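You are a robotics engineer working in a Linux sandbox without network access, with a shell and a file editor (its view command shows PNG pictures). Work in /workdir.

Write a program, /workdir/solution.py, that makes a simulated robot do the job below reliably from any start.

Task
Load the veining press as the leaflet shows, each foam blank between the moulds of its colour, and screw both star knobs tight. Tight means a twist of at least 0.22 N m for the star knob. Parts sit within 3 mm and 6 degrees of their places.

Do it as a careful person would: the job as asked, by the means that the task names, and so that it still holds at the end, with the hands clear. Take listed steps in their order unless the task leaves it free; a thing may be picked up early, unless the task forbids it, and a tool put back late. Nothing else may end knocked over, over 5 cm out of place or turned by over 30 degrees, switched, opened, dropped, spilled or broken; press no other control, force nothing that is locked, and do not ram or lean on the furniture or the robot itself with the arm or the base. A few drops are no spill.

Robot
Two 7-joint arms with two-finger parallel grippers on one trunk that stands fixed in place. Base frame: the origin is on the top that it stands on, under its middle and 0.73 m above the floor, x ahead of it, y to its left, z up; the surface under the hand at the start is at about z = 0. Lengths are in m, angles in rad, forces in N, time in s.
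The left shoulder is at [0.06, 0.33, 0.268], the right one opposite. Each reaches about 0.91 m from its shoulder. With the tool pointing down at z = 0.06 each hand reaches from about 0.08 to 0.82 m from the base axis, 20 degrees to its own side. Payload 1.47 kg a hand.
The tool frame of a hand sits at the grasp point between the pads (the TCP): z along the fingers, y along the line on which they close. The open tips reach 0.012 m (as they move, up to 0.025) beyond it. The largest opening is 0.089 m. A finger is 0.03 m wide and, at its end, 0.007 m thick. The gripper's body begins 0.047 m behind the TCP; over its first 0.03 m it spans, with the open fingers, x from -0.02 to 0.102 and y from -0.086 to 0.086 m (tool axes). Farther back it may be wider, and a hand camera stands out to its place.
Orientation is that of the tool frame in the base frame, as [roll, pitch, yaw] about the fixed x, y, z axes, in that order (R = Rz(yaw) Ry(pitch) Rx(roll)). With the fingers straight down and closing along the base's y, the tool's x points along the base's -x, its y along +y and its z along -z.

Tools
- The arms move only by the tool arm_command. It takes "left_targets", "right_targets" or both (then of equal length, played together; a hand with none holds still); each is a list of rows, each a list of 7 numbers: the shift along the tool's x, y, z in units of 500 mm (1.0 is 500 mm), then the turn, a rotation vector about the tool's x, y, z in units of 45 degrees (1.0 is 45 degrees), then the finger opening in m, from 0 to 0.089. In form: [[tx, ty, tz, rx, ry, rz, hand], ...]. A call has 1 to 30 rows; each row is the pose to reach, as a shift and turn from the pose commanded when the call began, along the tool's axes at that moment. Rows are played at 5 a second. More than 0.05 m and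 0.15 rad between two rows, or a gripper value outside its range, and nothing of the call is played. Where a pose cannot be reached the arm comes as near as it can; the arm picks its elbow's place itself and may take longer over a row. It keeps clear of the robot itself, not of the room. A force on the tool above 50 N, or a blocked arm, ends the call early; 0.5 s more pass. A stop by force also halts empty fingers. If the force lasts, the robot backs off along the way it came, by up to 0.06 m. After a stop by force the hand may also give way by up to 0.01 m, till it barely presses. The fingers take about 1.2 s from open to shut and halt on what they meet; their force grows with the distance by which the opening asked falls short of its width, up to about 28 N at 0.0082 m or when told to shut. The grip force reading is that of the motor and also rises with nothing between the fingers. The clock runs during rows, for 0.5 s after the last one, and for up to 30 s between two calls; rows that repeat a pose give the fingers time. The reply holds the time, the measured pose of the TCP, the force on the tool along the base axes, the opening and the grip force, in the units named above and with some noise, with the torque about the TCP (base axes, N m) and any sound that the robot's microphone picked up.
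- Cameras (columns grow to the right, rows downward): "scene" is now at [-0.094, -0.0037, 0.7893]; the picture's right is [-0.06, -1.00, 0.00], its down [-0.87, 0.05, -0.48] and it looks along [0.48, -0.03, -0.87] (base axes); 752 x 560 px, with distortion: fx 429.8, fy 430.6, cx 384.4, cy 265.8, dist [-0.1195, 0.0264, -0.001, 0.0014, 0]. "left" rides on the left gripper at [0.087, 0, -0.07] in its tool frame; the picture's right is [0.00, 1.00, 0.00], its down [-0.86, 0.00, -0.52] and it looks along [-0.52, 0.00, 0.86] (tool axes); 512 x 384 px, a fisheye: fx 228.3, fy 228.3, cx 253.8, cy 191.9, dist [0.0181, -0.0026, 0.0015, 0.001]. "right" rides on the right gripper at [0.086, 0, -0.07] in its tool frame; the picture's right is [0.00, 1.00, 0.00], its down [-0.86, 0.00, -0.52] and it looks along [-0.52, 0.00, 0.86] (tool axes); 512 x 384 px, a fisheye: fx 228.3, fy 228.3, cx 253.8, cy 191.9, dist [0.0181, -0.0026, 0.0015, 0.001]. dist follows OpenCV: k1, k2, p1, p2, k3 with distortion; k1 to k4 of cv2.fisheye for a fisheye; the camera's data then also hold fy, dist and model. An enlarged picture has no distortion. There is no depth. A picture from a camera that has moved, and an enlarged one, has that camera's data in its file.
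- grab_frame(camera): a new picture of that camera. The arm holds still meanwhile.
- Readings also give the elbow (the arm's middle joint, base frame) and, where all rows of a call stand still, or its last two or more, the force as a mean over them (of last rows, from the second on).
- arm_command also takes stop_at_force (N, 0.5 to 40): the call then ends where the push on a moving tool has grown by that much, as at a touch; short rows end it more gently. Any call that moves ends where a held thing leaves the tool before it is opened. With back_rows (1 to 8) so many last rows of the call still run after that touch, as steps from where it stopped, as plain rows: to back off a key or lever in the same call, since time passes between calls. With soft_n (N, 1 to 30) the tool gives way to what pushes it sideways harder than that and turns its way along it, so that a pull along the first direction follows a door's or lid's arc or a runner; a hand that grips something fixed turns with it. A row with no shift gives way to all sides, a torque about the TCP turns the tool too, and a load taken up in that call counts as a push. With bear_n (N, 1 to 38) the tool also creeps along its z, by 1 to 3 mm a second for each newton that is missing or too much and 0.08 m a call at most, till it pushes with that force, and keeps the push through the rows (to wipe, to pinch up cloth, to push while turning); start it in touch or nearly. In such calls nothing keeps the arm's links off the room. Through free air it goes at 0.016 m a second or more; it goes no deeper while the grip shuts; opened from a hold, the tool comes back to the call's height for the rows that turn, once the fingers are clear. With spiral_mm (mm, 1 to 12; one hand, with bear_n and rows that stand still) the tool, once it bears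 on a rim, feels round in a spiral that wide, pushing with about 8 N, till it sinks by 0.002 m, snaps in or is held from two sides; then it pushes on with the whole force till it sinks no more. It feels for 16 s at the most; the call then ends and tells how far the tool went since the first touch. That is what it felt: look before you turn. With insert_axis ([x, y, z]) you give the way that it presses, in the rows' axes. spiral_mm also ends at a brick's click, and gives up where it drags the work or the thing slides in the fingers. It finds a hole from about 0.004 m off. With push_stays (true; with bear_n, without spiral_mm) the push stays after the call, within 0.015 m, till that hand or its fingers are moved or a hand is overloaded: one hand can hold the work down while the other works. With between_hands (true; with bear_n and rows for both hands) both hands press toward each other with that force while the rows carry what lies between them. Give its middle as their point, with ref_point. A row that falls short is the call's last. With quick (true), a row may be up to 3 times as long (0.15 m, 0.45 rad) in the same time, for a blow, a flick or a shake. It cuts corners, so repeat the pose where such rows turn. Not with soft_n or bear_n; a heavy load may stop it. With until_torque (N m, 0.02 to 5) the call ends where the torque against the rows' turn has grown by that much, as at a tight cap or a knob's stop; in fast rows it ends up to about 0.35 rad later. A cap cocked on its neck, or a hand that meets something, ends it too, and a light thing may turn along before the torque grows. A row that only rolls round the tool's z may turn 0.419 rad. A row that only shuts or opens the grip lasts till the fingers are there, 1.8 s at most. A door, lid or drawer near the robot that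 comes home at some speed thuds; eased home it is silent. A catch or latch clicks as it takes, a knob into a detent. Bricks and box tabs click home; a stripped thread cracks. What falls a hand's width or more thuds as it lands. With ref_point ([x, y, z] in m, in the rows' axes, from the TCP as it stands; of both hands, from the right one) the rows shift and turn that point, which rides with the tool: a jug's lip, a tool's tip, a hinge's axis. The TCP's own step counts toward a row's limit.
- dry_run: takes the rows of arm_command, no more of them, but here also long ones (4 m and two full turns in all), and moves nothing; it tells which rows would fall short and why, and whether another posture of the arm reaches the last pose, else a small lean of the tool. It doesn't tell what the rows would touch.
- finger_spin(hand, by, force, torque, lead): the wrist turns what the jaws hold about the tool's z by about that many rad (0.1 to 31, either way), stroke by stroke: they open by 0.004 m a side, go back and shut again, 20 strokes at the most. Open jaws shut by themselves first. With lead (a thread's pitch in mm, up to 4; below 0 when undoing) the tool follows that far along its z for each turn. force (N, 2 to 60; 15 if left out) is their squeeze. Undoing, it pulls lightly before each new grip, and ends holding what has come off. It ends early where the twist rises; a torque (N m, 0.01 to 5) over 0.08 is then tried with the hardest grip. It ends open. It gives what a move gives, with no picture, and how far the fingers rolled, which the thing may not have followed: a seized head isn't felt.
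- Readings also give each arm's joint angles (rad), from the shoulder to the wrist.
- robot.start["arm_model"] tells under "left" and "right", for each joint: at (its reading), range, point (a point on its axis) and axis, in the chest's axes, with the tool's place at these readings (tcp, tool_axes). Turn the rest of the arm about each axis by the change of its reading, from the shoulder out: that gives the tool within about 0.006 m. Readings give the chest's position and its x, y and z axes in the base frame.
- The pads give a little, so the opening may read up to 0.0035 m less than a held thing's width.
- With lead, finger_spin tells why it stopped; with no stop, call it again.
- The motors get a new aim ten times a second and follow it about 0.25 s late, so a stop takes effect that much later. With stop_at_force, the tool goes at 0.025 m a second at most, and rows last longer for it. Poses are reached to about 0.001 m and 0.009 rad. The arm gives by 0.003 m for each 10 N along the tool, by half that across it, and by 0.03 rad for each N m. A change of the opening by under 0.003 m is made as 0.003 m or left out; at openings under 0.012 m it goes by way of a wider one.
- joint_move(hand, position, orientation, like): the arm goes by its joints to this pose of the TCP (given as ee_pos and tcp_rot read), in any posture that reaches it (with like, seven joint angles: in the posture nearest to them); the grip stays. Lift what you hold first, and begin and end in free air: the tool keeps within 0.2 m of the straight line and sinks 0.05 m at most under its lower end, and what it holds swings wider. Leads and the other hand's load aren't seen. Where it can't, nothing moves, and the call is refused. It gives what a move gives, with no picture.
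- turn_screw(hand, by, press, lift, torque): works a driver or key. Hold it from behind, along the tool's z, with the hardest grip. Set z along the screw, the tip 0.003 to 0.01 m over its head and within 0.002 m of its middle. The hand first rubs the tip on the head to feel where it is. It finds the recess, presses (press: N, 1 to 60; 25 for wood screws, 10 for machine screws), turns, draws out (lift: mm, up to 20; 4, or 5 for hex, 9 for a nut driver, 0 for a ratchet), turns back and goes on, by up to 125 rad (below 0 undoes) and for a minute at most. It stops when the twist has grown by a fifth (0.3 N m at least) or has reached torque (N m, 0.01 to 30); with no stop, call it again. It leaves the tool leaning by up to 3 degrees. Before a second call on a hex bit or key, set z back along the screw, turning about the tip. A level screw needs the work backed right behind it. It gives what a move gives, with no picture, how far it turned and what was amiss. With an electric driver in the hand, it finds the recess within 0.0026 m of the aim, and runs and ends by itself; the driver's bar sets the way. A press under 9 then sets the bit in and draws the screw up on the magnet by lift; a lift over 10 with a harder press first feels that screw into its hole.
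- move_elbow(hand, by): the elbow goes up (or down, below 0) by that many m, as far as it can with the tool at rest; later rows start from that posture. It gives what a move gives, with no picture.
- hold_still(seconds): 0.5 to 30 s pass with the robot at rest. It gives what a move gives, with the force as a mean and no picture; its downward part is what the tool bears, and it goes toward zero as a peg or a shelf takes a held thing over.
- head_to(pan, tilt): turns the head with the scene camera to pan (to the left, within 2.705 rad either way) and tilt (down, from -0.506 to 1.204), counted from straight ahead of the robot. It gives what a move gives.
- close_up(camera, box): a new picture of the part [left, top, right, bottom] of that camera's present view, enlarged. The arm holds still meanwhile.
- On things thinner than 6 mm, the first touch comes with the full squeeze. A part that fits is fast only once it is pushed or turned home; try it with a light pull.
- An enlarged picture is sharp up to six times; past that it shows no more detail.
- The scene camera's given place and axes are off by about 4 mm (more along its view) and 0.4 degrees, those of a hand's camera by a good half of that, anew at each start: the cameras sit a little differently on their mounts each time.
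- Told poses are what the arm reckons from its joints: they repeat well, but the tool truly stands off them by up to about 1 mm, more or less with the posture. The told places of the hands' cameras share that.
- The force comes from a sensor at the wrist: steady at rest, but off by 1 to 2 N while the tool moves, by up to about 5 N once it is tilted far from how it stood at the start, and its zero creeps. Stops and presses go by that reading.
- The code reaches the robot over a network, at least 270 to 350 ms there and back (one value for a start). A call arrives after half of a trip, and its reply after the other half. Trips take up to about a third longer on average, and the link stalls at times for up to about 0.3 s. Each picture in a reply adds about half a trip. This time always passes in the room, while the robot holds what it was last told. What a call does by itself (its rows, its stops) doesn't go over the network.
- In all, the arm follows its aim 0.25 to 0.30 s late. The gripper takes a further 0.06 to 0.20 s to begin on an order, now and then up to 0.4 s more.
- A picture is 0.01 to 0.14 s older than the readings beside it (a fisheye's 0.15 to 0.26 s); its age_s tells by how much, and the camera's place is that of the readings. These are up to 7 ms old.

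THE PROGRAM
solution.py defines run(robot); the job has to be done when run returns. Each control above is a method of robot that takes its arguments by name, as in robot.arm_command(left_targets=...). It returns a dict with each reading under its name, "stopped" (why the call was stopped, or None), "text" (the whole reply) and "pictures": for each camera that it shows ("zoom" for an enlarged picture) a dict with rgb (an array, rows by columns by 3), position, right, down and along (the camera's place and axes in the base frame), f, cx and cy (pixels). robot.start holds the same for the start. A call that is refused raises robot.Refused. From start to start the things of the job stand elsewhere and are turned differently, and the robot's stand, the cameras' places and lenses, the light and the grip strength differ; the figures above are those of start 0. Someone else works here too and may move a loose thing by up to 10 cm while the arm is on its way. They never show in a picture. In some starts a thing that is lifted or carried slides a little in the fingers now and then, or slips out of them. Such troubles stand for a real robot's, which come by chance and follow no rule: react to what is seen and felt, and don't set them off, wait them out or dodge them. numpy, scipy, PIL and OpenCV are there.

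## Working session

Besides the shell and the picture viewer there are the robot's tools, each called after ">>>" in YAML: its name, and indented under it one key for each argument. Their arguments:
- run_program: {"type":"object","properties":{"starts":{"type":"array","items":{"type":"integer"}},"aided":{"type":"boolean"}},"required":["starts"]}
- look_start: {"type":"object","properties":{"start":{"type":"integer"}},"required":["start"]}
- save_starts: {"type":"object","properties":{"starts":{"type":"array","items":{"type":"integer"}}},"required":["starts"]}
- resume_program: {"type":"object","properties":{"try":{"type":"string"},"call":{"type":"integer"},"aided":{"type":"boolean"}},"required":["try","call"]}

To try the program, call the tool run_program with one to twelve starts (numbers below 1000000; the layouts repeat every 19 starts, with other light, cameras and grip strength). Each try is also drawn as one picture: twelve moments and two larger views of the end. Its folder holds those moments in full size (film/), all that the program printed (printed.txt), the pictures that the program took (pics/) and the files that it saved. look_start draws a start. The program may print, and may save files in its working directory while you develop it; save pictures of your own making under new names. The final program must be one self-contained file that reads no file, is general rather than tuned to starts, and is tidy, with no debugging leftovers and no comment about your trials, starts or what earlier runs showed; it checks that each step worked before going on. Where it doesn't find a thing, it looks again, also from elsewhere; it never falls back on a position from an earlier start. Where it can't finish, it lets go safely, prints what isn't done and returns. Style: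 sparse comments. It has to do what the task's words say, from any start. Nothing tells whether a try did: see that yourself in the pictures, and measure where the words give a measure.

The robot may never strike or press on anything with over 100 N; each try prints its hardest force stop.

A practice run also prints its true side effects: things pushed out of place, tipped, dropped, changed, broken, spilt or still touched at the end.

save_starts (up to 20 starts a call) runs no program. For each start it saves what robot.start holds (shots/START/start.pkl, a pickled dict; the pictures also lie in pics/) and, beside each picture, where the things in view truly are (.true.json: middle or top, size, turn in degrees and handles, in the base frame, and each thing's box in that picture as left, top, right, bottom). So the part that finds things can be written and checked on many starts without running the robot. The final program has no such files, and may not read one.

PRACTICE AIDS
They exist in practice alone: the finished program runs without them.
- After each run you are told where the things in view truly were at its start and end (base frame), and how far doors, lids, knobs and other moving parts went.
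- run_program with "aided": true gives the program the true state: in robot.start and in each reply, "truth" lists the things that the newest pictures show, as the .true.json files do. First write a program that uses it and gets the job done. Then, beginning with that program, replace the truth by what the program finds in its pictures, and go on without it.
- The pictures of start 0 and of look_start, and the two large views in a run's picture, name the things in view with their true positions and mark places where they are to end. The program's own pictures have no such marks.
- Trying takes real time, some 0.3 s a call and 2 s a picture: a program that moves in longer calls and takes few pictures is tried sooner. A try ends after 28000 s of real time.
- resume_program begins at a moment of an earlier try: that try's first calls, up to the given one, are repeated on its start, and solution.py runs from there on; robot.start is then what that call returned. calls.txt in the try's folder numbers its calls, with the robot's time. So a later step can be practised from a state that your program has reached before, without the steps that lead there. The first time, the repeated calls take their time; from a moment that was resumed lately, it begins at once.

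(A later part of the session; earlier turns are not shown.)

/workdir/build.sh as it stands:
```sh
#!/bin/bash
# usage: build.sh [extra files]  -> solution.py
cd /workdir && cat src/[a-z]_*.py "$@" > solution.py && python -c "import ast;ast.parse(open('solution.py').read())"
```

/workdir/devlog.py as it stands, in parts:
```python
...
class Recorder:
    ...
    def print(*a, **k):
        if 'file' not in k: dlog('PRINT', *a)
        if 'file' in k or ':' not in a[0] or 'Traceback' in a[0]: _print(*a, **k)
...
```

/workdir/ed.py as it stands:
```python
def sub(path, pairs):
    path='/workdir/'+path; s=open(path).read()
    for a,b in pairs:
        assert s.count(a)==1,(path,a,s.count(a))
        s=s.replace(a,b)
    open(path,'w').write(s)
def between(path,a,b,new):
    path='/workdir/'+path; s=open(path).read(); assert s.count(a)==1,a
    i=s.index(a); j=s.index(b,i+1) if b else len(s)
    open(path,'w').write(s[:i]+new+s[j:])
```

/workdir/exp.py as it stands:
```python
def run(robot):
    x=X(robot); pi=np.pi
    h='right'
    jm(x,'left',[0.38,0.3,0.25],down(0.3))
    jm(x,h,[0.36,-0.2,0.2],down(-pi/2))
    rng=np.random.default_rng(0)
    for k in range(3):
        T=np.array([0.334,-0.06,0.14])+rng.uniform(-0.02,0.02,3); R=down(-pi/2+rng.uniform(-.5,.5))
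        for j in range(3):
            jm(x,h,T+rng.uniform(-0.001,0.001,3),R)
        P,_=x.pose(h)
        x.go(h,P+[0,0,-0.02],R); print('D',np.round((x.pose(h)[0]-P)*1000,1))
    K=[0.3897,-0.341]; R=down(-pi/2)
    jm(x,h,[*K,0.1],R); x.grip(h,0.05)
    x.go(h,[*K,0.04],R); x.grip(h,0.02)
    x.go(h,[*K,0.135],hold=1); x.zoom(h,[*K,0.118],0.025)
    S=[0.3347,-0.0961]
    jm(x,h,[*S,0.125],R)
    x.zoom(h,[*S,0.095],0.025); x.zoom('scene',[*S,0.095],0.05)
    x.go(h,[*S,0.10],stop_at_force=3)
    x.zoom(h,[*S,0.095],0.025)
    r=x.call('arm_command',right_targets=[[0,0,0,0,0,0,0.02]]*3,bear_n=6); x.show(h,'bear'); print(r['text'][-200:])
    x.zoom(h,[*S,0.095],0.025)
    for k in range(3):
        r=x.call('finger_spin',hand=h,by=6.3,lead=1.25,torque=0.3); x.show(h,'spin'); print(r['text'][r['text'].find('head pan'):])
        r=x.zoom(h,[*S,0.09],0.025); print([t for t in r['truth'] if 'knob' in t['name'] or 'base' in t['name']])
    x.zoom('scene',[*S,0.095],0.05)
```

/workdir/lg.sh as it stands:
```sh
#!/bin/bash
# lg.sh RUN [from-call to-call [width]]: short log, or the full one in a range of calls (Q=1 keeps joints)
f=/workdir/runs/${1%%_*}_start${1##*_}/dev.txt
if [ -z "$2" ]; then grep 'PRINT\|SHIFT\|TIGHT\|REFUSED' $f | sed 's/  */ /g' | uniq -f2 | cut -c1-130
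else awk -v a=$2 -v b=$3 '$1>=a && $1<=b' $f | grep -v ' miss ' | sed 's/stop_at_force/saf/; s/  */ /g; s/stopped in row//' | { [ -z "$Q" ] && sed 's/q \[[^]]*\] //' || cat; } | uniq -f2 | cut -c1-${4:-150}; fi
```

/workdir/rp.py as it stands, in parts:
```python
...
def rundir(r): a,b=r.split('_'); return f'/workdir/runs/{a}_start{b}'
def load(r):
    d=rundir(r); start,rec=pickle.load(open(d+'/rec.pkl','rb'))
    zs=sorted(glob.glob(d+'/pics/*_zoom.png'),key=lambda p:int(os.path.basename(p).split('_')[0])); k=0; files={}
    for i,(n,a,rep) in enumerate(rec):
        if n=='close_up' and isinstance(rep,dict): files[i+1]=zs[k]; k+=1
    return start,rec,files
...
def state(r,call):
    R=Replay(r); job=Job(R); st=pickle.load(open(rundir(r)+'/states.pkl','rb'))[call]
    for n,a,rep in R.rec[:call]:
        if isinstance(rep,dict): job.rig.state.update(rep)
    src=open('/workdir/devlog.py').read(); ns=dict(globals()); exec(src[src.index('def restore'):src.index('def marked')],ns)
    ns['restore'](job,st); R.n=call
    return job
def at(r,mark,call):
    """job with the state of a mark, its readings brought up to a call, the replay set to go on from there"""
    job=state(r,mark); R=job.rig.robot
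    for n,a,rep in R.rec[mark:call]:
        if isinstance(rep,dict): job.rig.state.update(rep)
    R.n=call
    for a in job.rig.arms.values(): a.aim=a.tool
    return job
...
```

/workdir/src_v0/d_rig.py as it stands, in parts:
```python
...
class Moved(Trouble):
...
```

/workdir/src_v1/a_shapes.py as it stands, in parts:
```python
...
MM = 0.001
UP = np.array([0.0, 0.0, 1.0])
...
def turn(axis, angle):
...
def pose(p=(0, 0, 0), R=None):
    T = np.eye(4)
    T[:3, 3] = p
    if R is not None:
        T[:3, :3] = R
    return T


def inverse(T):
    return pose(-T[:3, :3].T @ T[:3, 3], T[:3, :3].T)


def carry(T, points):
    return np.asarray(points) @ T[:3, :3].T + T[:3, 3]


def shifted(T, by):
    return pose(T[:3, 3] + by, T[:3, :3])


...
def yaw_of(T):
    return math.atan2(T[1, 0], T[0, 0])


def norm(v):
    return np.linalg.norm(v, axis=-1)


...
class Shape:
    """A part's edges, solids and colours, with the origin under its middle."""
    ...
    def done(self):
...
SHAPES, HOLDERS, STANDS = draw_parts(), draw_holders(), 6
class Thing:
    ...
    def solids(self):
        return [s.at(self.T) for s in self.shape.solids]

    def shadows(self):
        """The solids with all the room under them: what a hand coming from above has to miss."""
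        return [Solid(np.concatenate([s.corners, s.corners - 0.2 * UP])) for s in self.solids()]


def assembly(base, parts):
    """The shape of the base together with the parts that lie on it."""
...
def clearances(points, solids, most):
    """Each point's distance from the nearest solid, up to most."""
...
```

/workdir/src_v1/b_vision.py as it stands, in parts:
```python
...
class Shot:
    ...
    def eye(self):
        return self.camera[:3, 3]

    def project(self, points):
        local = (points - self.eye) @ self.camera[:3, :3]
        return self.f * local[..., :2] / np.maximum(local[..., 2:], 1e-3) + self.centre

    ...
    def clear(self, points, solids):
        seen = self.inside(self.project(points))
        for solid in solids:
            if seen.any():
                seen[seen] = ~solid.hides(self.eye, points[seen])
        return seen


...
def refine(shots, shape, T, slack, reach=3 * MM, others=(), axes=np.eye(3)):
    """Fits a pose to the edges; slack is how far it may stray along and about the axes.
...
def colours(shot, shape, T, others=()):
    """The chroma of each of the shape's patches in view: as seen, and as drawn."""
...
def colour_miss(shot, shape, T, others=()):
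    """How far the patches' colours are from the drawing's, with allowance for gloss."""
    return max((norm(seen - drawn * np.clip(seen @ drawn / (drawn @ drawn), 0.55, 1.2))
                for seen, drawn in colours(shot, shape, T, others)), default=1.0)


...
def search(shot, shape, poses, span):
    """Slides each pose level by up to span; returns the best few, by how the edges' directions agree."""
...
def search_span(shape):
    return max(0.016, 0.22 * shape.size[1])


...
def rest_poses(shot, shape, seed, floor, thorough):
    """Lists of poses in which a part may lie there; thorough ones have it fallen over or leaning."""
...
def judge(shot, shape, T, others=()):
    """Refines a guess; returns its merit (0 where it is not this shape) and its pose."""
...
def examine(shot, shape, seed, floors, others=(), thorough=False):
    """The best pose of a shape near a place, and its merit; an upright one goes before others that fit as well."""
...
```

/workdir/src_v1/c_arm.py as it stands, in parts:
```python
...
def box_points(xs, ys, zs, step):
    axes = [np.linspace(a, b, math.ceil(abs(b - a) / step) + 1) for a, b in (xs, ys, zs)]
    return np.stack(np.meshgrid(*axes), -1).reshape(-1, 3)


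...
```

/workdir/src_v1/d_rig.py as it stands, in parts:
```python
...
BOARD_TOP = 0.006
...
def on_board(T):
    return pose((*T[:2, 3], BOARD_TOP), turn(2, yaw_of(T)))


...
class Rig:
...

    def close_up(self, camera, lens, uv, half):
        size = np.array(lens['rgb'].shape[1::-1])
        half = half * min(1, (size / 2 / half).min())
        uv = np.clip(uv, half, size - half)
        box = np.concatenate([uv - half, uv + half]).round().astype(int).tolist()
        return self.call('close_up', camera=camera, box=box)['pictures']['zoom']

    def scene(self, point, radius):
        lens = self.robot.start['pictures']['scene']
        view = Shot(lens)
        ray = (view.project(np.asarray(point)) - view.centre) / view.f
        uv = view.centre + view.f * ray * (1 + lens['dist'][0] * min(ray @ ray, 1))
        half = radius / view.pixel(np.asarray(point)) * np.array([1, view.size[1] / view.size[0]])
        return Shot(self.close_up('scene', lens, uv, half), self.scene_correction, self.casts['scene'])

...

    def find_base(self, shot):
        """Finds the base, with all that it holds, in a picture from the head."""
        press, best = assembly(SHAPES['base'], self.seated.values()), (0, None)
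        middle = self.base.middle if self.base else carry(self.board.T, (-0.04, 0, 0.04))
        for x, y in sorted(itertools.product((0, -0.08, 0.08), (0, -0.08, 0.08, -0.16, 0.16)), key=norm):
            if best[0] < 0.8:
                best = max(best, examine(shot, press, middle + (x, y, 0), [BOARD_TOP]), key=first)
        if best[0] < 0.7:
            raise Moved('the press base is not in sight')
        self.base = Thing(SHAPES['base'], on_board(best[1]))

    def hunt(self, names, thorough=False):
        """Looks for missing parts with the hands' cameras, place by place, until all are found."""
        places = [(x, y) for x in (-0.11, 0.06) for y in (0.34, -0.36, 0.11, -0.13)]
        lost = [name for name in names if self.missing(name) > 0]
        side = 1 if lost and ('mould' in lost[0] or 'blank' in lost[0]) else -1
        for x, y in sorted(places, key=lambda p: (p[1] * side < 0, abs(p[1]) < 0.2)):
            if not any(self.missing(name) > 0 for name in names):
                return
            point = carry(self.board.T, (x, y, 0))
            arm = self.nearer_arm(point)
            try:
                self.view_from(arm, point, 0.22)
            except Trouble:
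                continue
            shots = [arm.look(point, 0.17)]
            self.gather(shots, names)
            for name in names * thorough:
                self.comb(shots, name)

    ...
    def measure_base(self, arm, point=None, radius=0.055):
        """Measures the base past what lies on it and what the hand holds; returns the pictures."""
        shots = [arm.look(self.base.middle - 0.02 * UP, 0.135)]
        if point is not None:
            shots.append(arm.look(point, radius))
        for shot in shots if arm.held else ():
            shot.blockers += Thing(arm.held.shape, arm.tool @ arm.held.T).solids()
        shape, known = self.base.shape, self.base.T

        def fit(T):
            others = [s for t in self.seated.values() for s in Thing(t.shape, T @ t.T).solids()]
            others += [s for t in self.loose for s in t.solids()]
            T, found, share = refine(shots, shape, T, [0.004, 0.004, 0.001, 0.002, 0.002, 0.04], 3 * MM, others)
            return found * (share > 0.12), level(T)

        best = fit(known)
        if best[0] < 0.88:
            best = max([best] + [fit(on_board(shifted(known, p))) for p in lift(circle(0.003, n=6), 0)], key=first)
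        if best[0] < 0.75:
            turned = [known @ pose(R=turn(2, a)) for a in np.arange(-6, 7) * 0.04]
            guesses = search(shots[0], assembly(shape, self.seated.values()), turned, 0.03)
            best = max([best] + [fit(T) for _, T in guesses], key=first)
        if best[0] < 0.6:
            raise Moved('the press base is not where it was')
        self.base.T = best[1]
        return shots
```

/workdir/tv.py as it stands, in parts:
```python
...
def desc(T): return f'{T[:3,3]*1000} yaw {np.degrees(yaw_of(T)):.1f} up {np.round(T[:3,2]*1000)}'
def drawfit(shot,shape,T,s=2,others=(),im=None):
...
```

```bash
cd /workdir && ./lg.sh 016_29 222 238 260; python - <<'E'
from rp import *
for r,c in (('016_29',234),('016_25',281),('016_25',282),('016_26',335)):
    s,rec,f=load(r); n,a,rep=rec[c-1]
    print(r,c,rep['text'][:420].replace('\n',' | '))
    if c==234: print(np.array(a['right_targets'])[:,2]*500)
E
```

```text
 222 412.9 . joint l [369.8 524.2 300.2] F [0.2, 0.0, -0.1] Mz -0.01 w 0.0547 0.0 
 223 414.8 . joint r [ 386.5 -152.7 137. ] F [-1.0, 0.0, -0.2] Mz 0.0 w 0.0248 0.1 
 224 416.3 . arm_c r 1 [ 386.1 -153.2 136.9] F [-1.1, 0.0, 0.0] Mz 0.0 w 0.0376 0.2 
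 225 416.3 gather missing []
 226 416.3 inspect washer True [ 389.01 -155.85 14. ] r[ 0. 0. 18.79]
 227 418.9 . arm_c r 1 [ 389.4 -156.4 121.3] F [-0.7, -0.1, -0.1] Mz 0.0 w 0.0376 0.0 
 228 424.5 . arm_c r 11 {'saf': 3} [ 389.3 -156.1 34.4] F [-0.8, 0.4, 0.1] Mz -0.01 w 0.0376 0.1 
 229 426.1 . arm_c r 1 [ 389.4 -156. 34.7] F [-0.9, 0.5, 0.2] Mz 0.0 w 0.0228 27.8 
 230 428.4 . arm_c r 7 [ 388.8 -156.3 137.1] F [-0.5, 0.5, -0.6] Mz -0.01 w 0.0219 26.0 
 230 428.4 picked washer right cost 0.01 lean 0.0 open 0.038 hold [-0.41 0.03 20.7 ] r[-3031.35 819.05 0.65]
 231 430.9 . joint r [ 470. -176.8 136.8] F [-1.0, 0.1, -0.6] Mz -0.01 w 0.0219 26.3 
 232 430.9 hold 1.0 [ -0.34 0.54 -18.21] r[ -0.13 -2.15 -2613.19]
 233 432.6 . arm_c r 1 [ 470. -175.3 122.2] F [-0.9, -0.1, -0.3] Mz 0.0 w 0.0219 26.0 
 234 437.5 . arm_c r 13 {'saf': 4} [ 470. -176.2 32.9] F [-0.3, 1.2, -0.5] Mz 0.01 w 0.0219 26.2  7 (right hand): the force on the tool passed its limit at 50 N (the readings are from after the
 235 439.0 . arm_c r 1 [ 470.1 -176.3 31.7] F [-0.9, 0.2, -0.5] Mz 0.0 w 0.0299 0.1 
 236 441.2 . arm_c r 7 [ 470.4 -176.5 135.8] F [-1.1, 0.2, -0.7] Mz -0.01 w 0.0299 0.1 
 236 441.2 SHIFT washer True
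 236 441.2 MARK fill bar
 237 443.5 . joint r [432.6 15.5 141.6] F [-0.7, 0.5, -0.1] Mz -0.03 w 0.0299 0.1 
 238 444.9 . arm_c r 1 [432.5 14.4 140.9] F [-0.9, 0.1, -0.3] Mz -0.01 w 0.0612 0.1 
016_29 234 time_s: 437.5 | left_ee_pos: [0.3703, 0.5239, 0.3001] | left_tcp_rot: [3.138, 0.002, 0.304] | left_wrist_force: [-0.1, 0.0, -0.1] | left_moment: [0.0, -0.01, -0.01] | left_gripper_width: 0.0547 | left_finger_force: 0.2 | left_joint angles: [-0.527, -0.382, -0.028, 2.211, -0.007, 1.316, -0.248] | left_elbow: [0.0069, 0.301, 0.5591] | right_ee_pos: [0.47, -0.1762, 0.0329] | right_tcp_rot: [-3.14, 0.0, -1.572] | right_wrist_force: [-0.3, 1.2
[ 18.37  36.73  55.1   73.47  91.84  93.09  94.34  95.59  96.84  98.09  99.34 100.59 101.84]
016_25 281 time_s: 502.0 | left_ee_pos: [0.3701, 0.5214, 0.3003] | left_tcp_rot: [-3.14, 0.003, 0.3] | left_wrist_force: [-0.3, 0.4, -0.4] | left_moment: [-0.04, -0.04, 0.0] | left_gripper_width: 0.0648 | left_finger_force: 0.1 | left_joint angles: [-0.55, -0.386, -0.002, 2.213, -0.003, 1.318, -0.25] | left_elbow: [0.0071, 0.2977, 0.5589] | right_ee_pos: [0.3125, -0.08, 0.0301] | right_tcp_rot: [-3.14, -0.007, 0.525] | right_wrist_force: [-0.3, -0.8
016_25 282 time_s: 503.6 | left_ee_pos: [0.3701, 0.5214, 0.3004] | left_tcp_rot: [-3.14, 0.003, 0.3] | left_wrist_force: [-0.4, 0.3, -0.4] | left_mean force: [-0.24, 0.37, -0.44] | left_moment: [-0.03, -0.05, 0.01] | left_gripper_width: 0.0648 | left_finger_force: 0.0 | left_joint angles: [-0.55, -0.386, -0.002, 2.213, -0.003, 1.318, -0.25] | left_elbow: [0.0071, 0.2977, 0.5589] | right_ee_pos: [0.3122, -0.0796, 0.0311] | right_tcp_rot: [-3.14, -0.0
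016_26 335 time_s: 593.6 | left_ee_pos: [0.3705, 0.4196, 0.2997] | left_tcp_rot: [-3.141, 0.002, 0.3] | left_wrist_force: [0.1, 0.0, 0.0] | left_mean force: [0.03, -0.03, 0.0] | left_moment: [0.0, -0.01, -0.01] | left_gripper_width: 0.0592 | left_finger_force: 0.1 | left_joint angles: [-0.26, -0.532, -0.017, 2.327, -0.009, 1.349, 0.028] | left_elbow: [-0.0399, 0.3038, 0.547] | right_ee_pos: [0.3246, -0.0976, 0.1055] | right_tcp_rot: [3.138, 0.006, -
```

```bash
cd /workdir && python rp.py 016_26 330 332 339 340 342
```

```text
(no output)
```

View /tmp/o.png

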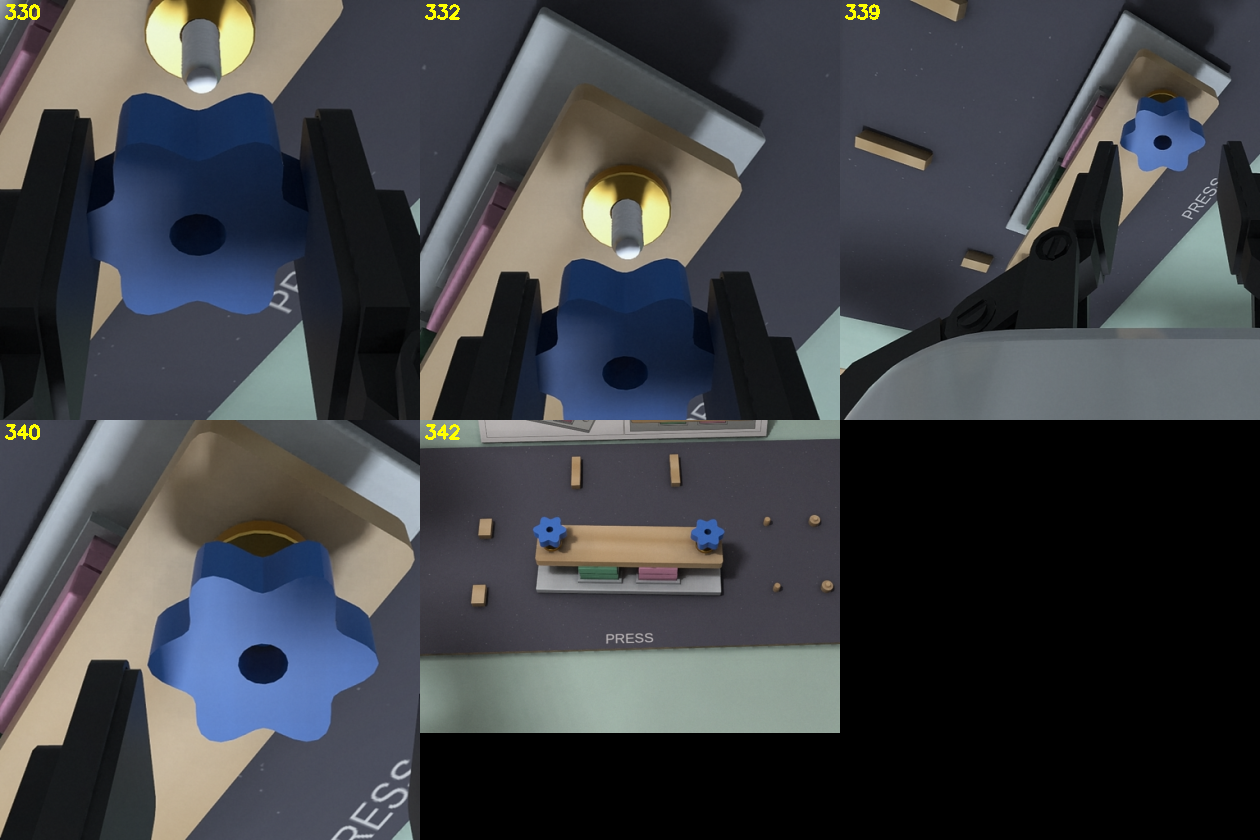

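```bash
cd /workdir && grep -h "slipped" runs/01[236]_*/dev.txt | sed 's/.*: //' | sort | uniq -c; for f in runs/01[36]_*/dev.txt; do n=$(grep -c slipped $f); [ $n -gt 0 ] && echo -n "$(basename $(dirname $f)):$n "; done; echo; cat > t.py <<'E'
from rp import *
job=at('016_26',340,341); rig=job.rig
shot=rig.scene(carry(rig.board.T, (-0.055, 0, 0)), 0.27)
press=assembly(SHAPES['base'], rig.seated.values())
print([s.name for s in rig.seated][-3:], press.size, press.radius)
T0=pose((0.329,-0.003,0.006),turn(2,-0.05))
print(refine([shot],press,T0,[0.01,0.01,0.002,0.03,0.03,0.2],0.006)[1:], colour_miss(shot,press,T0), colours(shot,press,T0))
for poses in rest_poses(shot,press,rig.base.middle,BOARD_TOP,False):
    for sc,T in search(shot,press,poses,search_span(press)):
        m,T2=judge(shot,press,T); print(round(sc,2),desc(T),round(m,2),desc(T2), refine([shot],press,T,[0.01,0.01,0.002,0.03,0.03,0.2],0.006)[1:])
E
python t.py
```

```text
      3 the bar slipped out
      1 the knob slipped out
      1 the leaf blank slipped out
      1 the lower leaf mould slipped out
      4 the lower petal mould slipped out
      1 the petal blank slipped out
      1 the sleeve slipped out
      2 the upper petal mould slipped out
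      3 the washer slipped out
013_start12:1 013_start14:3 013_start16:1 013_start17:1 013_start6:1 016_start20:1 016_start25:3 016_start27:2 016_start32:1 016_start36:1 016_start37:1 
['washer', 'washer', 'knob'] [0.08 0.24 0.09] 0.13233252816017727
(np.float64(0.7042800897768129), np.float64(1.0)) 0.007991621891575863 [(array([ 0.04, -0.07]), array([ 0.03, -0.07]))]
0.22 [322.1    2.03   5.35] yaw -37.7 up [   0.    0. 1000.] 0.0 [323.7    3.39   5.49] yaw -37.3 up [  -9.   -2. 1000.] (np.float64(0.22304734966791773), np.float64(1.0))
0.21 [334.05  -2.63   5.35] yaw -2.9 up [   0.    0. 1000.] 0.0 [332.4   -4.09   7.26] yaw -3.5 up [ -29.    5. 1000.] (np.float64(0.5689491360437878), np.float64(1.0))
0.21 [366.17   9.12   5.35] yaw -55.2 up [   0.    0. 1000.] 0.0 [368.01  11.49   5.7 ] yaw -54.3 up [-27. -26. 999.] (np.float64(0.22227013545912633), np.float64(1.0))
```

```bash
cd /workdir && ./lg.sh 016_25 292 312 170 | grep -v 'MARK\|gather'; cat fuzz.py | head -100
```

```text
 292 522.9 . arm_c r 12 {'saf': 3} [316.5 -61.8 30.1] F [0.0, -0.3, 0.9] Mz 0.0 w 0.0376 0.0  12 (right hand): the force on the tool changed by as much as was asked; the 
 293 524.5 . arm_c r 1 [315.4 -61.8 30.7] F [-0.2, 0.1, 2.6] Mz -0.01 w 0.022 27.3 
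 294 526.8 . arm_c r 7 [315.3 -62. 137.4] F [0.1, -0.3, -0.2] Mz 0.0 w 0.022 27.4 
 294 526.8 picked washer right cost 1.66 lean 0.0 open 0.038 hold [ 1.15 -0.15 24.69] r[ 2715.96 -1576.7 -8.04]
 295 528.6 . joint r [333.4 7.3 137.2] F [0.2, 0.0, 0.3] Mz 0.0 w 0.0116 0.2 stopped (right hand): the held thing left the tool; the commanded pose is now the measured on
 295 528.6 PRINT placing the washer: the washer slipped out
 296 530.0 . joint r [323.4 23.8 170.4] F [-0.1, -0.1, 0.5] Mz 0.0 w 0.0116 0.0 
 298 530.0 base [333.72 100.71 6.3 ] r[ 0. 0. -0.1]
 298 530.0 SEAT washer None
 299 532.5 . joint r [321.5 28.7 180.1] F [0.0, -0.3, 0.6] Mz 0.0 w 0.0116 0.1 
 301 535.7 . joint r [268.2 -28.5 137.5] F [0.1, 0.0, 0.3] Mz 0.0 w 0.0116 0.1 
 302 537.4 . arm_c r 1 [268.3 -28.6 137.2] F [0.1, -0.1, -0.1] Mz -0.01 w 0.0376 0.1 
 304 537.4 inspect washer True [267.35 -28.09 6. ] r[-0. 0. -6.28]
 305 539.8 . arm_c r 1 [267.1 -27.3 121.3] F [0.0, -0.1, 0.1] Mz -0.01 w 0.0376 0.1 
 306 545.5 . arm_c r 12 {'saf': 3} [266.6 -27.4 30. ] F [0.1, -0.1, 0.2] Mz 0.0 w 0.0376 0.2  12 (right hand): the force on the tool changed by as much as was asked; the 
 307 547.2 . arm_c r 1 [266.7 -27.6 30.9] F [0.5, -1.0, 2.7] Mz 0.0 w 0.0236 28.2 
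 308 549.5 . arm_c r 7 [266.7 -27.8 137.2] F [-0.1, 0.1, 0.0] Mz 0.0 w 0.0236 28.1 
 308 549.5 picked washer right cost 1.41 lean 0.0 open 0.038 hold [ 0.6 0.5 24.9] r[3141.18 2.02 3.14]
 309 553.6 . joint r [334.3 4.7 136.8] F [-0.2, 0.1, 0.1] Mz -0.01 w 0.0236 28.3 
 310 553.6 hold 0.93 [ -0.55 0.72 -24.61] r[ -70.72 2.08 3138.85]
 312 553.6 base [334.08 100.43 6. ] r[0. 0. 3.13]
"""kinematic dry run of the whole job with perfect sight. usage: fuzz.py LEVEL seed..."""
from t4 import *
import multiprocessing, traceback
LIM=np.array([[-3.05,-2.02,-3.05,-.05,-3.05,-1.65,-3.05],[3.05,2.05,3.05,3.15,3.05,3.1,3.05]])
def fk(side,q): p,R,_=links(side,q[None]); return pose(p[0],R[0])
def err(A,B): return np.concatenate([B[:3,3]-A[:3,3],.2*spin_of(B[:3,:3]@A[:3,:3].T)])
def ik(side,q,T,n=4):
    for it in range(n):
        A=fk(side,q); e=err(A,T)
        if norm(e)<1e-5: break
        J=np.stack([err(A,fk(side,q+1e-5*d))/1e-5 for d in np.eye(7)],1)
        q=np.clip(q+J.T@np.linalg.solve(J@J.T+1e-5*np.eye(6),e),*LIM)
    return q
class Sim:
    Refused=Ref
    def __init__(s,i):
        s.start=pickle.load(open(f'shots/{i}/start.pkl','rb')); s.q={h:np.array(s.start[h+'_joint angles']) for h in('left','right')}; s.width=0; s.held={'left':0,'right':0}; s.notes=[]; s.minroom=1; s.n=0
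    def reply(s,h):
        T=fk(1 if h=='right' else -1,s.q[h]); s.n+=1
        return {h+'_ee_pos':T[:3,3],h+'_tcp_rot':Rotation.from_matrix(T[:3,:3]).as_euler('xyz'),h+'_joint angles':s.q[h],'stopped':None}
    def joint_move(s,hand,position,like,orientation):
        side=1 if hand=='right' else -1; q=s.q[hand]+np.linspace(0,1,30)[:,None]*(np.array(like)-s.q[hand]); p=links(side,q)[0]
        line=p[0]+np.linspace(0,1,60)[:,None]*(p[-1]-p[0])
        if norm(p[:,None]-line).min(1).max()>.2 or p[:,2].min()<min(p[0,2],p[-1,2])-.05: raise Ref('no way')
        s.q[hand]=ik(side,np.array(like),pose(position,Rotation.from_euler('xyz',orientation).as_matrix()),8); return s.reply(hand)
    def arm_command(s,**k):
        h='left' if 'left_targets' in k else 'right'; side=1 if h=='right' else -1; T0=s.job.rig.arms[h].aim; q=s.q[h]; rows=k[h+'_targets']
        assert len(rows)<=30
        for r in rows:
            T=T0@pose(np.array(r[:3])*.5,spin(np.array(r[3:6])*math.pi/4))
            q=ik(side,q,T)
            a=s.job.rig.arms[h]; s.minroom=min(s.minroom,a.room(q[None],s.q[a.other.name])[0])
        s.q[h]=q; o=rows[-1][6]; w=s.width
        return {**s.reply(h),h+'_gripper_width':max(o,w),h+'_finger_force':20.*(o<w)}
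def scatter(rig,rng,level):
    notes=[]
    for t in rng.permutation(rig.loose)[:3*(level>0)]:
        sh=t.shape
        for _ in range(200):
            R=sh.rests[rng.integers(len(sh.rests))] if level>1 else np.eye(3)
            R=turn(2,rng.uniform(-3.2,3.2) if sh.radius<.1 else yaw_of(t.T)+rng.uniform(-.4,.4))@R
            a=rng.uniform(0,7); p=t.middle*(1,1,0)+np.array([math.cos(a),math.sin(a),0])*rng.uniform(.02,.1)
            T=lying(sh,p+(rig.ground(p)+standing(sh,R))*UP,R); P=carry(T,sh.points)
            if len({rig.ground(c) for c in carry(T,sh.corners)[::3]})==1 and clearance(P,rig.obstacles(t))>.003 and all(clearance(o.corners,Thing(sh,T).shadows())>0 for o in rig.obstacles(t)) and min(norm(P[:,:2]-SHOULDER[:2]*(1,s)).min() for s in(1,-1))>.09:
                t.T=righted(sh,T); notes.append(f"{sh.name}{(t.middle[:2]*1000).round()}u{T[2,2]:.0f}"); break
    return notes
def setup(level,seed):
    sim=Sim(seed%19); job=sim.job=Job(sim); rig=job.rig
    for a in rig.arms.values(): rig.park(a)
    truth(rig,seed%19); rig.surveyed=True
    for a in rig.arms.values(): rig.park(a)
    notes=scatter(rig,np.random.default_rng(seed),level)
    rig.inspect=lambda arm,t:True; rig.measure_base=lambda *a,**k:[None,None]; job.measure_mould=lambda *a:None; job.measure_hold=lambda arm:1
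    job.view_seat=lambda arm,seat:rig.seated[seat].T if seat in rig.seated else job.seat_pose(seat)
    job.feel_floor=lambda arm,T,w:arm.move(shifted(T,.0008*UP))
    gone=[]; forget=rig.forget; rig.forget=lambda t:(gone.append(t),forget(t))
    job.find=lambda seat:(rig.loose.extend(gone),gone.clear(),rig.last_seen.clear())
    approach=job.approach; out=[]
    def ap(plan):
        sim.width=0; plan=approach(plan); sim.width=plan.grasp.width; L=lean(plan.thing.T@plan.grasp.T)
        out.append(''.join(w[0] for w in plan.thing.shape.name.split())+plan.arm.name[0].upper()+(f'{math.degrees(L):.0f}' if L>.1 else '')); return plan
    job.approach=ap
    drag=job.drag
    def dr(t):
        sim.width=0; r=drag(t); out.extend(['drag-'+t.shape.name[:7]]*r); return r
    job.drag=dr
    def screw(seat):
        sim.width=0; job.reach_knob(rig.arms['left'],seat); rig.arms['left'].roll(STROKE,.4); job.rise(rig.arms['left']); job.tight.append(seat)
    job.screw=screw
    return sim,job,notes,out
def one(a):
    import tv
    level,seed=a; t0=time.process_time(); msgs=[]; import builtins
    tv.print=lambda *a:msgs.append(' '.join(map(str,a)))
    try:
        sim,job,notes,out=setup(level,seed)
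        try: job.work(); ok=1
        except Trouble as t: ok=0
    except Exception: return seed,0,traceback.format_exc()[-600:],1
    finally: tv.print=builtins.print
    m=' | '.join(f'{k.replace("placing the ","")} x{len(list(g))}' for k,g in itertools.groupby(msgs))
    return seed,ok,f"{' '.join(out)} room {sim.minroom*1000:.0f} {time.process_time()-t0:.0f}s"+(f" {notes} {m}" if m else ''),bool(m) or sim.minroom<0.002
if __name__=='__main__':
    level=int(sys.argv[1]); a,b=map(int,sys.argv[2].split('-'))
    with multiprocessing.Pool() as pool: res=pool.map(one,[(level,s) for s in range(a,b+1)],1)
    for seed,ok,text,odd in [r for r in res if r[3] or not r[1] or len(sys.argv)>3][:19 if len(sys.argv)>3 and "Traceback" not in res[0][2] else 1 if "Traceback" in res[0][2] else 10]:
        if odd or not ok or len(sys.argv)>3: print(seed,'OK' if ok else 'FAIL',text[:420])
    print(sum(r[1] for r in res),'of',len(res))
```

```bash
cd /workdir && python - <<'E'
from ed import sub,between
between('src/a_shapes.py','def assembly(base, parts):','def clearances','''def assembly(base, parts):
    """The shape of the base together with the parts that lie on it, with the edges that show from above."""
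    whole, layers = Shape('base', grain=1.5), [Thing(base, np.eye(4)), *parts]
    for k, part in enumerate(layers):
        shape, R = part.shape, part.T[:3, :3].T
        rows = np.column_stack([part.points, shape.tangents @ R, shape.faces @ R, shape.others @ R, shape.creases])
        above = [s for t in layers[k + 1:] for s in t.shadows()]
        whole.rows += list(rows[clearances(part.points, above, 0.01) > 0.002])
        whole.solids += part.solids()
    whole.paints = base.paints[:1] if parts else base.paints
    return whole.done()


''')
E
./build.sh; python t.py; cat tv.py | head -30
```

```text
['washer', 'washer', 'knob'] [0.08 0.24 0.09] 0.13233252816017727
(np.float64(0.6755786767528053), np.float64(1.0)) 0.007991621891575863 [(array([ 0.04, -0.07]), array([ 0.03, -0.07]))]
0.44 [330.55  -4.08   5.35] yaw -2.9 up [   0.    0. 1000.] 0.0 [329.23  -3.87   6.68] yaw -3.0 up [  18.    2. 1000.] (np.float64(0.6785765313505479), np.float64(1.0))
0.4 [330.55  -4.08   5.35] yaw 177.1 up [   0.    0. 1000.] 0.0 [331.5   -3.68   6.98] yaw 177.5 up [-37.  -4. 999.] (np.float64(0.6002578044191937), np.float64(1.0))
import glob,json,time,sys
exec(''.join(open(f).read() for f in sorted(glob.glob('/workdir/src/[a-z]_*.py'))))
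from dev import loadpic
from mont import mont
np.set_printoptions(precision=2,suppress=True,linewidth=200)
def draw(shot,things,s=1,im=None,others=()):
    if im is None: im=cv2.resize(np.clip(shot.rgb[:,:,::-1]*1.3,0,255).astype(np.uint8),None,fx=s,fy=s,interpolation=cv2.INTER_CUBIC)
    for t in things:
        P,_,w=facing(shot,t.shape,t.T); P=carry(t.T,P); ok=shot.clear(P,shot.blockers+list(others))
        for u,k in zip((shot.project(P)+0.5)*s-0.5,ok):
            if abs(u).max()<5000: cv2.circle(im,tuple(np.round(u*16).astype(int)),12,(0,255,255) if k else (0,0,255),-1,cv2.LINE_AA,4)
    return im
def desc(T): return f'{T[:3,3]*1000} yaw {np.degrees(yaw_of(T)):.1f} up {np.round(T[:3,2]*1000)}'
def drawfit(shot,shape,T,s=2,others=(),im=None):
    if im is None: im=cv2.resize(np.clip(shot.rgb[:,:,::-1]*1.4,0,255).astype(np.uint8),None,fx=s,fy=s,interpolation=cv2.INTER_CUBIC)
    t=Trace(shot,shape,T,0.7*MM,others)
    if len(t.points)<1: return im
    tol=max(1.0,0.45*MM/t.pixel); g,st=t.match(T,tol)
    for u,gg,ss in zip((t.uv+0.5)*s-0.5,g,st):
        c=(0,0,255) if (ss==0 or abs(gg)>tol) else ((0,255,0) if abs(gg)<tol/2.5 else (0,255,255))
        cv2.circle(im,tuple(np.round(u*16).astype(int)),20,c,-1,cv2.LINE_AA,4)
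    return im
```

```bash
cd /workdir && cat >> t.py <<'E'
T,f,_=refine([shot],press,T0,[0.01,0.01,0.002,0.03,0.03,0.2],0.006)
im=drawfit(shot,press,T,4); u=(shot.project(carry(T,press.middle))*4).astype(int)
cv2.imwrite('/tmp/o.png',im[max(0,u[1]-300):u[1]+300,u[0]-650:u[0]+650])
E
python t.py >/dev/null
```

```text
(no output)
```

View /tmp/o.png

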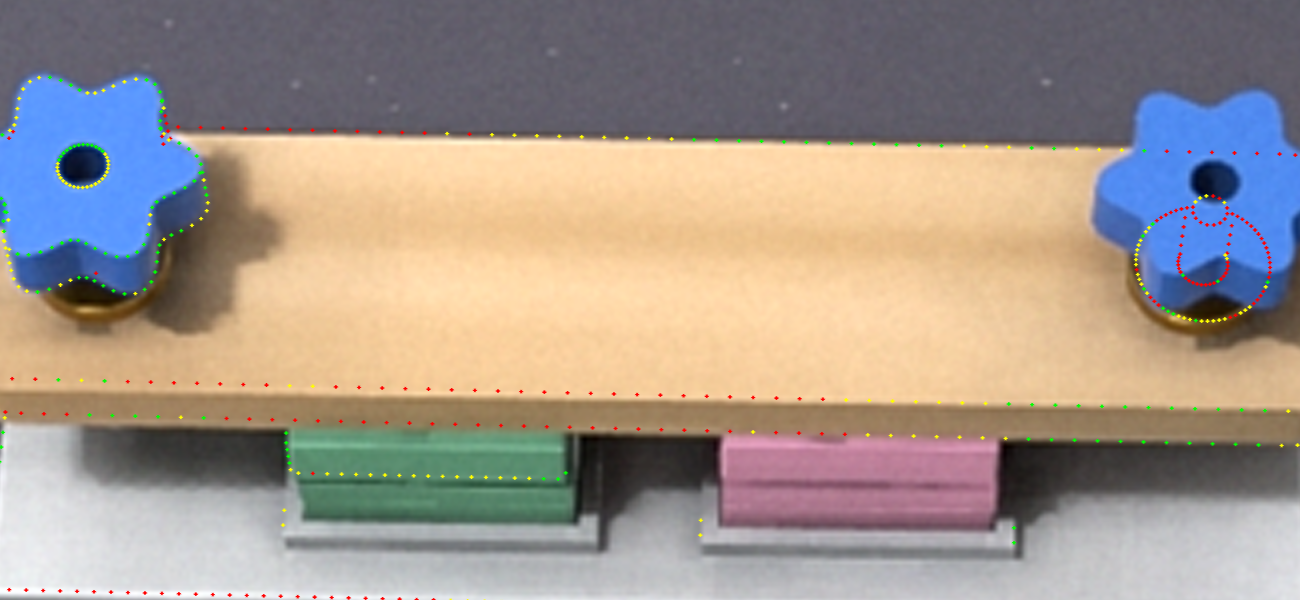

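```bash
cd /workdir && python - <<'E'
from ed import sub,between
between('src/a_shapes.py','def assembly(base, parts):','def clearances','''def assembly(parts):
    """The shape of the base together with the parts that lie on it, by the long edges that show from above."""
    whole, layers = Shape('base', grain=1.5), [Thing(SHAPES['base'], np.eye(4)), *parts]
    for k, part in enumerate(layers):
        shape, R = part.shape, part.T[:3, :3].T
        rows = np.column_stack([part.points, shape.tangents @ R, shape.faces @ R, shape.others @ R, shape.creases])
        shows = clearances(part.points, [s for t in layers[k + 1:] for s in t.shadows()], 0.01) > 0.001
        if shape.radius > 0.03:
            whole.rows += list(rows[shows & (abs(rows[:, 1]) < 0.085) | shows & (abs(rows[:, 0]) > 0.006)])
        whole.solids += part.solids()
    return whole.done()


''')
between('src/d_rig.py','    def find_base(self, shot):','    def hunt','''    def match_press(self, shot, near, span, most):
        """Poses of the loaded base that suit a picture, within a span and an angle of a pose, with their merits."""
        press = assembly(self.seated.values())
        turned = [near @ pose(R=turn(2, a)) for a in np.arange(-most, most, 0.035)]
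        fits = [refine([shot], press, T, [0.006, 0.006, 0.002, 0.005, 0.005, 0.05], 6 * MM)
                for _, T in search(shot, press, turned, span)]
        return [(found * (share > 0.2), T) for T, found, share in fits]

    def find_base(self, shot):
        """Finds the base, with all that it holds, in a picture from the head."""
        last, best = self.base.T if self.base else self.board.T @ pose((-0.04, 0, BOARD_TOP)), (0, None)
        for by in sorted(itertools.product((0, -0.08, 0.08), (0, -0.08, 0.08, -0.16, 0.16), [0]), key=norm):
            if best[0] < 0.8 and self.seated:
                best = max(best, *self.match_press(shot, shifted(last, by), 0.052, 0.9), key=first)
            elif best[0] < 0.8:
                best = max(best, examine(shot, SHAPES['base'], last[:3, 3] + by + 0.034 * UP, [BOARD_TOP]), key=first)
        if best[0] < 0.55:
            raise Moved('the press base is not in sight')
        self.base = Thing(SHAPES['base'], on_board(best[1]))

''')
sub('src/d_rig.py',[("""            turned = [known @ pose(R=turn(2, a)) for a in np.arange(-6, 7) * 0.04]
            guesses = search(shots[0], assembly(shape, self.seated.values()), turned, 0.03)
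            best = max([best] + [fit(T) for _, T in guesses], key=first)
""","""            best = max([best] + [fit(T) for _, T in self.match_press(shots[0], known, 0.03, 0.25)], key=first)
""")])
E
./build.sh; cat > t.py <<'E'
from rp import *
rng=np.random.default_rng(0)
for d in sorted(glob.glob('runs/01[36]_*')):
    r=d.split('/')[1].replace('start',''); start,rec,files=load(r); sts=pickle.load(open(d+'/states.pkl','rb'))
    cs=[i+1 for i,(n,a,rep) in enumerate(rec) if n=='close_up' and a['camera']=='scene' and i>30][::3][:2]
    for c in cs:
        m=max(k for k in sts if k<c); job=at(r,m,c-1); rig=job.rig
        shot=rig.scene(carry(rig.board.T,(-0.055,0,0)),0.27); T0=rig.base.T.copy(); out=[]
        mp=rig.match_press; log=[]
        rig.match_press=lambda *a:(log.extend(x:=mp(*a)),x)[1]
        for k in range(3):
            a=rng.uniform(0,7); rig.base=Thing(SHAPES['base'],T0@pose(np.array([np.cos(a),np.sin(a),0])*(0.1,0.05,0.01)[k],turn(2,rng.uniform(-.5,.5))))
            log.clear(); t0=time.time()
            try: rig.find_base(shot); e=inverse(T0)@rig.base.T; out.append(f'{norm(e[:2,3])*1000:.0f}mm/{np.degrees(yaw_of(e)):.1f}')
            except Trouble: out.append('FAIL')
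            if log: out.append('m%.2f/%.2f'%(max(l[0] for l in log),max([l[0] for l in log if norm((l[1]-T0)[:2,3])>0.012]+[0])))
        print(r,c,len(rig.seated),*out,f'{time.time()-t0:.1f}s')
E
python t.py
```

```text
013_15 207 7 3mm/0.4 m0.84/0.30 3mm/0.4 m0.84/0.00 3mm/0.4 m0.83/0.00 0.2s
013_15 217 7 3mm/0.5 m0.83/0.33 3mm/0.4 m0.84/0.00 3mm/0.4 m0.84/0.00 0.2s
016_26 342 12 5mm/-2.3 m0.77/0.44 5mm/-2.3 m0.77/0.45 5mm/-2.3 m0.77/0.51 4.0s
016_26 345 12 5mm/-2.3 m0.77/0.52 28mm/-2.0 m0.56/0.56 5mm/-2.3 m0.77/0.52 2.8s
```

```bash
cd /workdir && python - <<'E'
from ed import sub,between
between('src/a_shapes.py','def assembly(parts):','def clearances','''def assembly(parts):
    """The shape of the base together with the parts that lie on it, by the long edges that show from above."""
    whole, layers = Shape('base', grain=1.5), [Thing(SHAPES['base'], np.eye(4)), *parts]
    for k, part in enumerate(layers):
        shape, R = part.shape, part.T[:3, :3].T
        rows = np.column_stack([part.points, shape.tangents @ R, shape.faces @ R, shape.others @ R, shape.creases])
        shows = clearances(part.points, [s for t in layers[k + 1:] for s in t.shadows()], 0.01) > 0.001
        whole.rows += list(rows[shows & (shape.radius > 0.03)])
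        whole.solids += part.solids()
    return whole.done()


''')
between('src/d_rig.py','    def find_base(self, shot):','    def hunt','''    def find_base(self, shot):
        """Finds the base, with all that it holds, in a picture from the head."""
        last, best = self.base.T if self.base else self.board.T @ pose((-0.04, 0, BOARD_TOP)), (0, None)
        step = 0.04 if self.seated else 0.08
        for by in sorted(box_points((-0.12, 0.12), (-0.16, 0.16), (0, 0), step + MM), key=norm):
            if self.seated:
                best = max(best, *self.match_press(shot, shifted(last, by), 0.026, 0.9), key=first)
            else:
                best = max(best, examine(shot, SHAPES['base'], last[:3, 3] + by + 0.034 * UP, [BOARD_TOP]), key=first)
            if best[0] > 0.8:
                break
        if best[0] < 0.55:
            raise Moved('the press base is not in sight')
        self.base = Thing(SHAPES['base'], on_board(best[1]))

''')
sub('src/d_rig.py',[("box_points((-0.12, 0.12), (-0.16, 0.16), (0, 0), step + MM)","step * box_points((-n, n), (-n, n), (0, 0), 1)"),
("step = 0.04 if self.seated else 0.08","step, n = (0.04, 3) if self.seated else (0.08, 2)")])
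E
./build.sh; python t.py; cat > t5.py <<'E'
from rp import *
import tv
rng=np.random.default_rng(1); from collections import Counter; cnt=Counter()
for r in sys.argv[1:]:
    d=rundir(r); start,rec,files=load(r); sts=pickle.load(open(d+'/states.pkl','rb'))
    L=[l.split() for l in open(d+'/dev.txt')]
    cs=[int(l[0]) for l in L if len(l)>2 and l[2]=='SEAT']
    for c in cs[1::2]:
        if c not in sts: continue
        job=state(r,c); rig=job.rig; R=rig.robot; T0=rig.base.T.copy()
        two=rec[c-2][0]=='close_up'; arm=rig.arms[rec[c-1][1]['camera']]
        for mag in (0.006,0.012,0.025,0.06):
            a=rng.uniform(0,7); rig.base=Thing(SHAPES['base'],T0@pose(np.array([np.cos(a),np.sin(a),0])*mag,turn(2,rng.uniform(-4,4)*mag)))
            R.n=c-1-two
            try: rig.measure_base(arm,rig.base.middle if two else None); e=inverse(T0)@rig.base.T; res='ok' if norm(e[:3,3])<0.0015 and abs(yaw_of(e))<0.015 else 'WRONG'
            except Moved: res='moved'
            cnt[mag,res]+=1
            if res=='WRONG': print(r,c,len(rig.seated),mag,desc(e))
print(sorted(cnt.items()))
E
python t5.py 016_20 016_22 016_28 016_34
```

```text
013_15 207 7 3mm/0.4 m0.86/0.38 3mm/0.4 m0.86/0.38 3mm/0.4 m0.86/0.00 0.1s
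013_15 217 7 3mm/0.4 m0.86/0.37 3mm/0.4 m0.86/0.32 3mm/0.4 m0.87/0.00 0.2s
016_26 342 12 271mm/0.3 m0.80/0.80 5mm/-2.3 m0.74/0.34 5mm/-2.3 m0.74/0.56 12.4s
016_26 345 12 5mm/-2.6 m0.75/0.56 5mm/-2.4 m0.77/0.51 5mm/-2.3 m0.74/0.48 11.6s
016_20 260 9 0.025 [-0.   14.2   0.39] yaw 0.0 up [   0.    0. 1000.]
016_20 311 11 0.006 [ 0.02 -1.69  0.06] yaw 0.1 up [   0.    0. 1000.]
016_20 311 11 0.012 [ 0.01 21.95  1.01] yaw 0.1 up [   0.    0. 1000.]
016_20 355 13 0.006 [0.   2.81 0.01] yaw -0.0 up [   0.    0. 1000.]
016_20 355 13 0.012 [ 0.01 -3.35  0.25] yaw 0.0 up [   0.    0. 1000.]
016_20 456 13 0.025 [ -0.   -21.26   0.12] yaw -0.0 up [   0.    0. 1000.]
016_22 321 12 0.025 [0.14 8.36 0.56] yaw -0.1 up [   0.    0. 1000.]
016_28 299 12 0.006 [-0.07  5.45  0.15] yaw -0.0 up [   0.    0. 1000.]
016_28 299 12 0.012 [-2.14 -0.05 -0.13] yaw 0.0 up [   0.    0. 1000.]
016_28 299 12 0.025 [-2.13 -0.05 -0.13] yaw 0.0 up [   0.    0. 1000.]
016_34 264 10 0.012 [ 0.01 -2.37  1.17] yaw -0.0 up [   0.    0. 1000.]
016_34 302 12 0.012 [  0.03 -16.59  -0.4 ] yaw 0.0 up [   0.    0. 1000.]
016_34 302 12 0.025 [  0.01 -12.74   0.3 ] yaw 0.0 up [   0.    0. 1000.]
016_34 302 12 0.06 [ 0.04 35.95  0.62] yaw 0.0 up [   0.    0. 1000.]
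[((0.006, 'WRONG'), 3), ((0.006, 'ok'), 25), ((0.012, 'WRONG'), 5), ((0.012, 'moved'), 1), ((0.012, 'ok'), 22), ((0.025, 'WRONG'), 5), ((0.025, 'moved'), 5), ((0.025, 'ok'), 18), ((0.06, 'WRONG'), 1), ((0.06, 'moved'), 27)]
```

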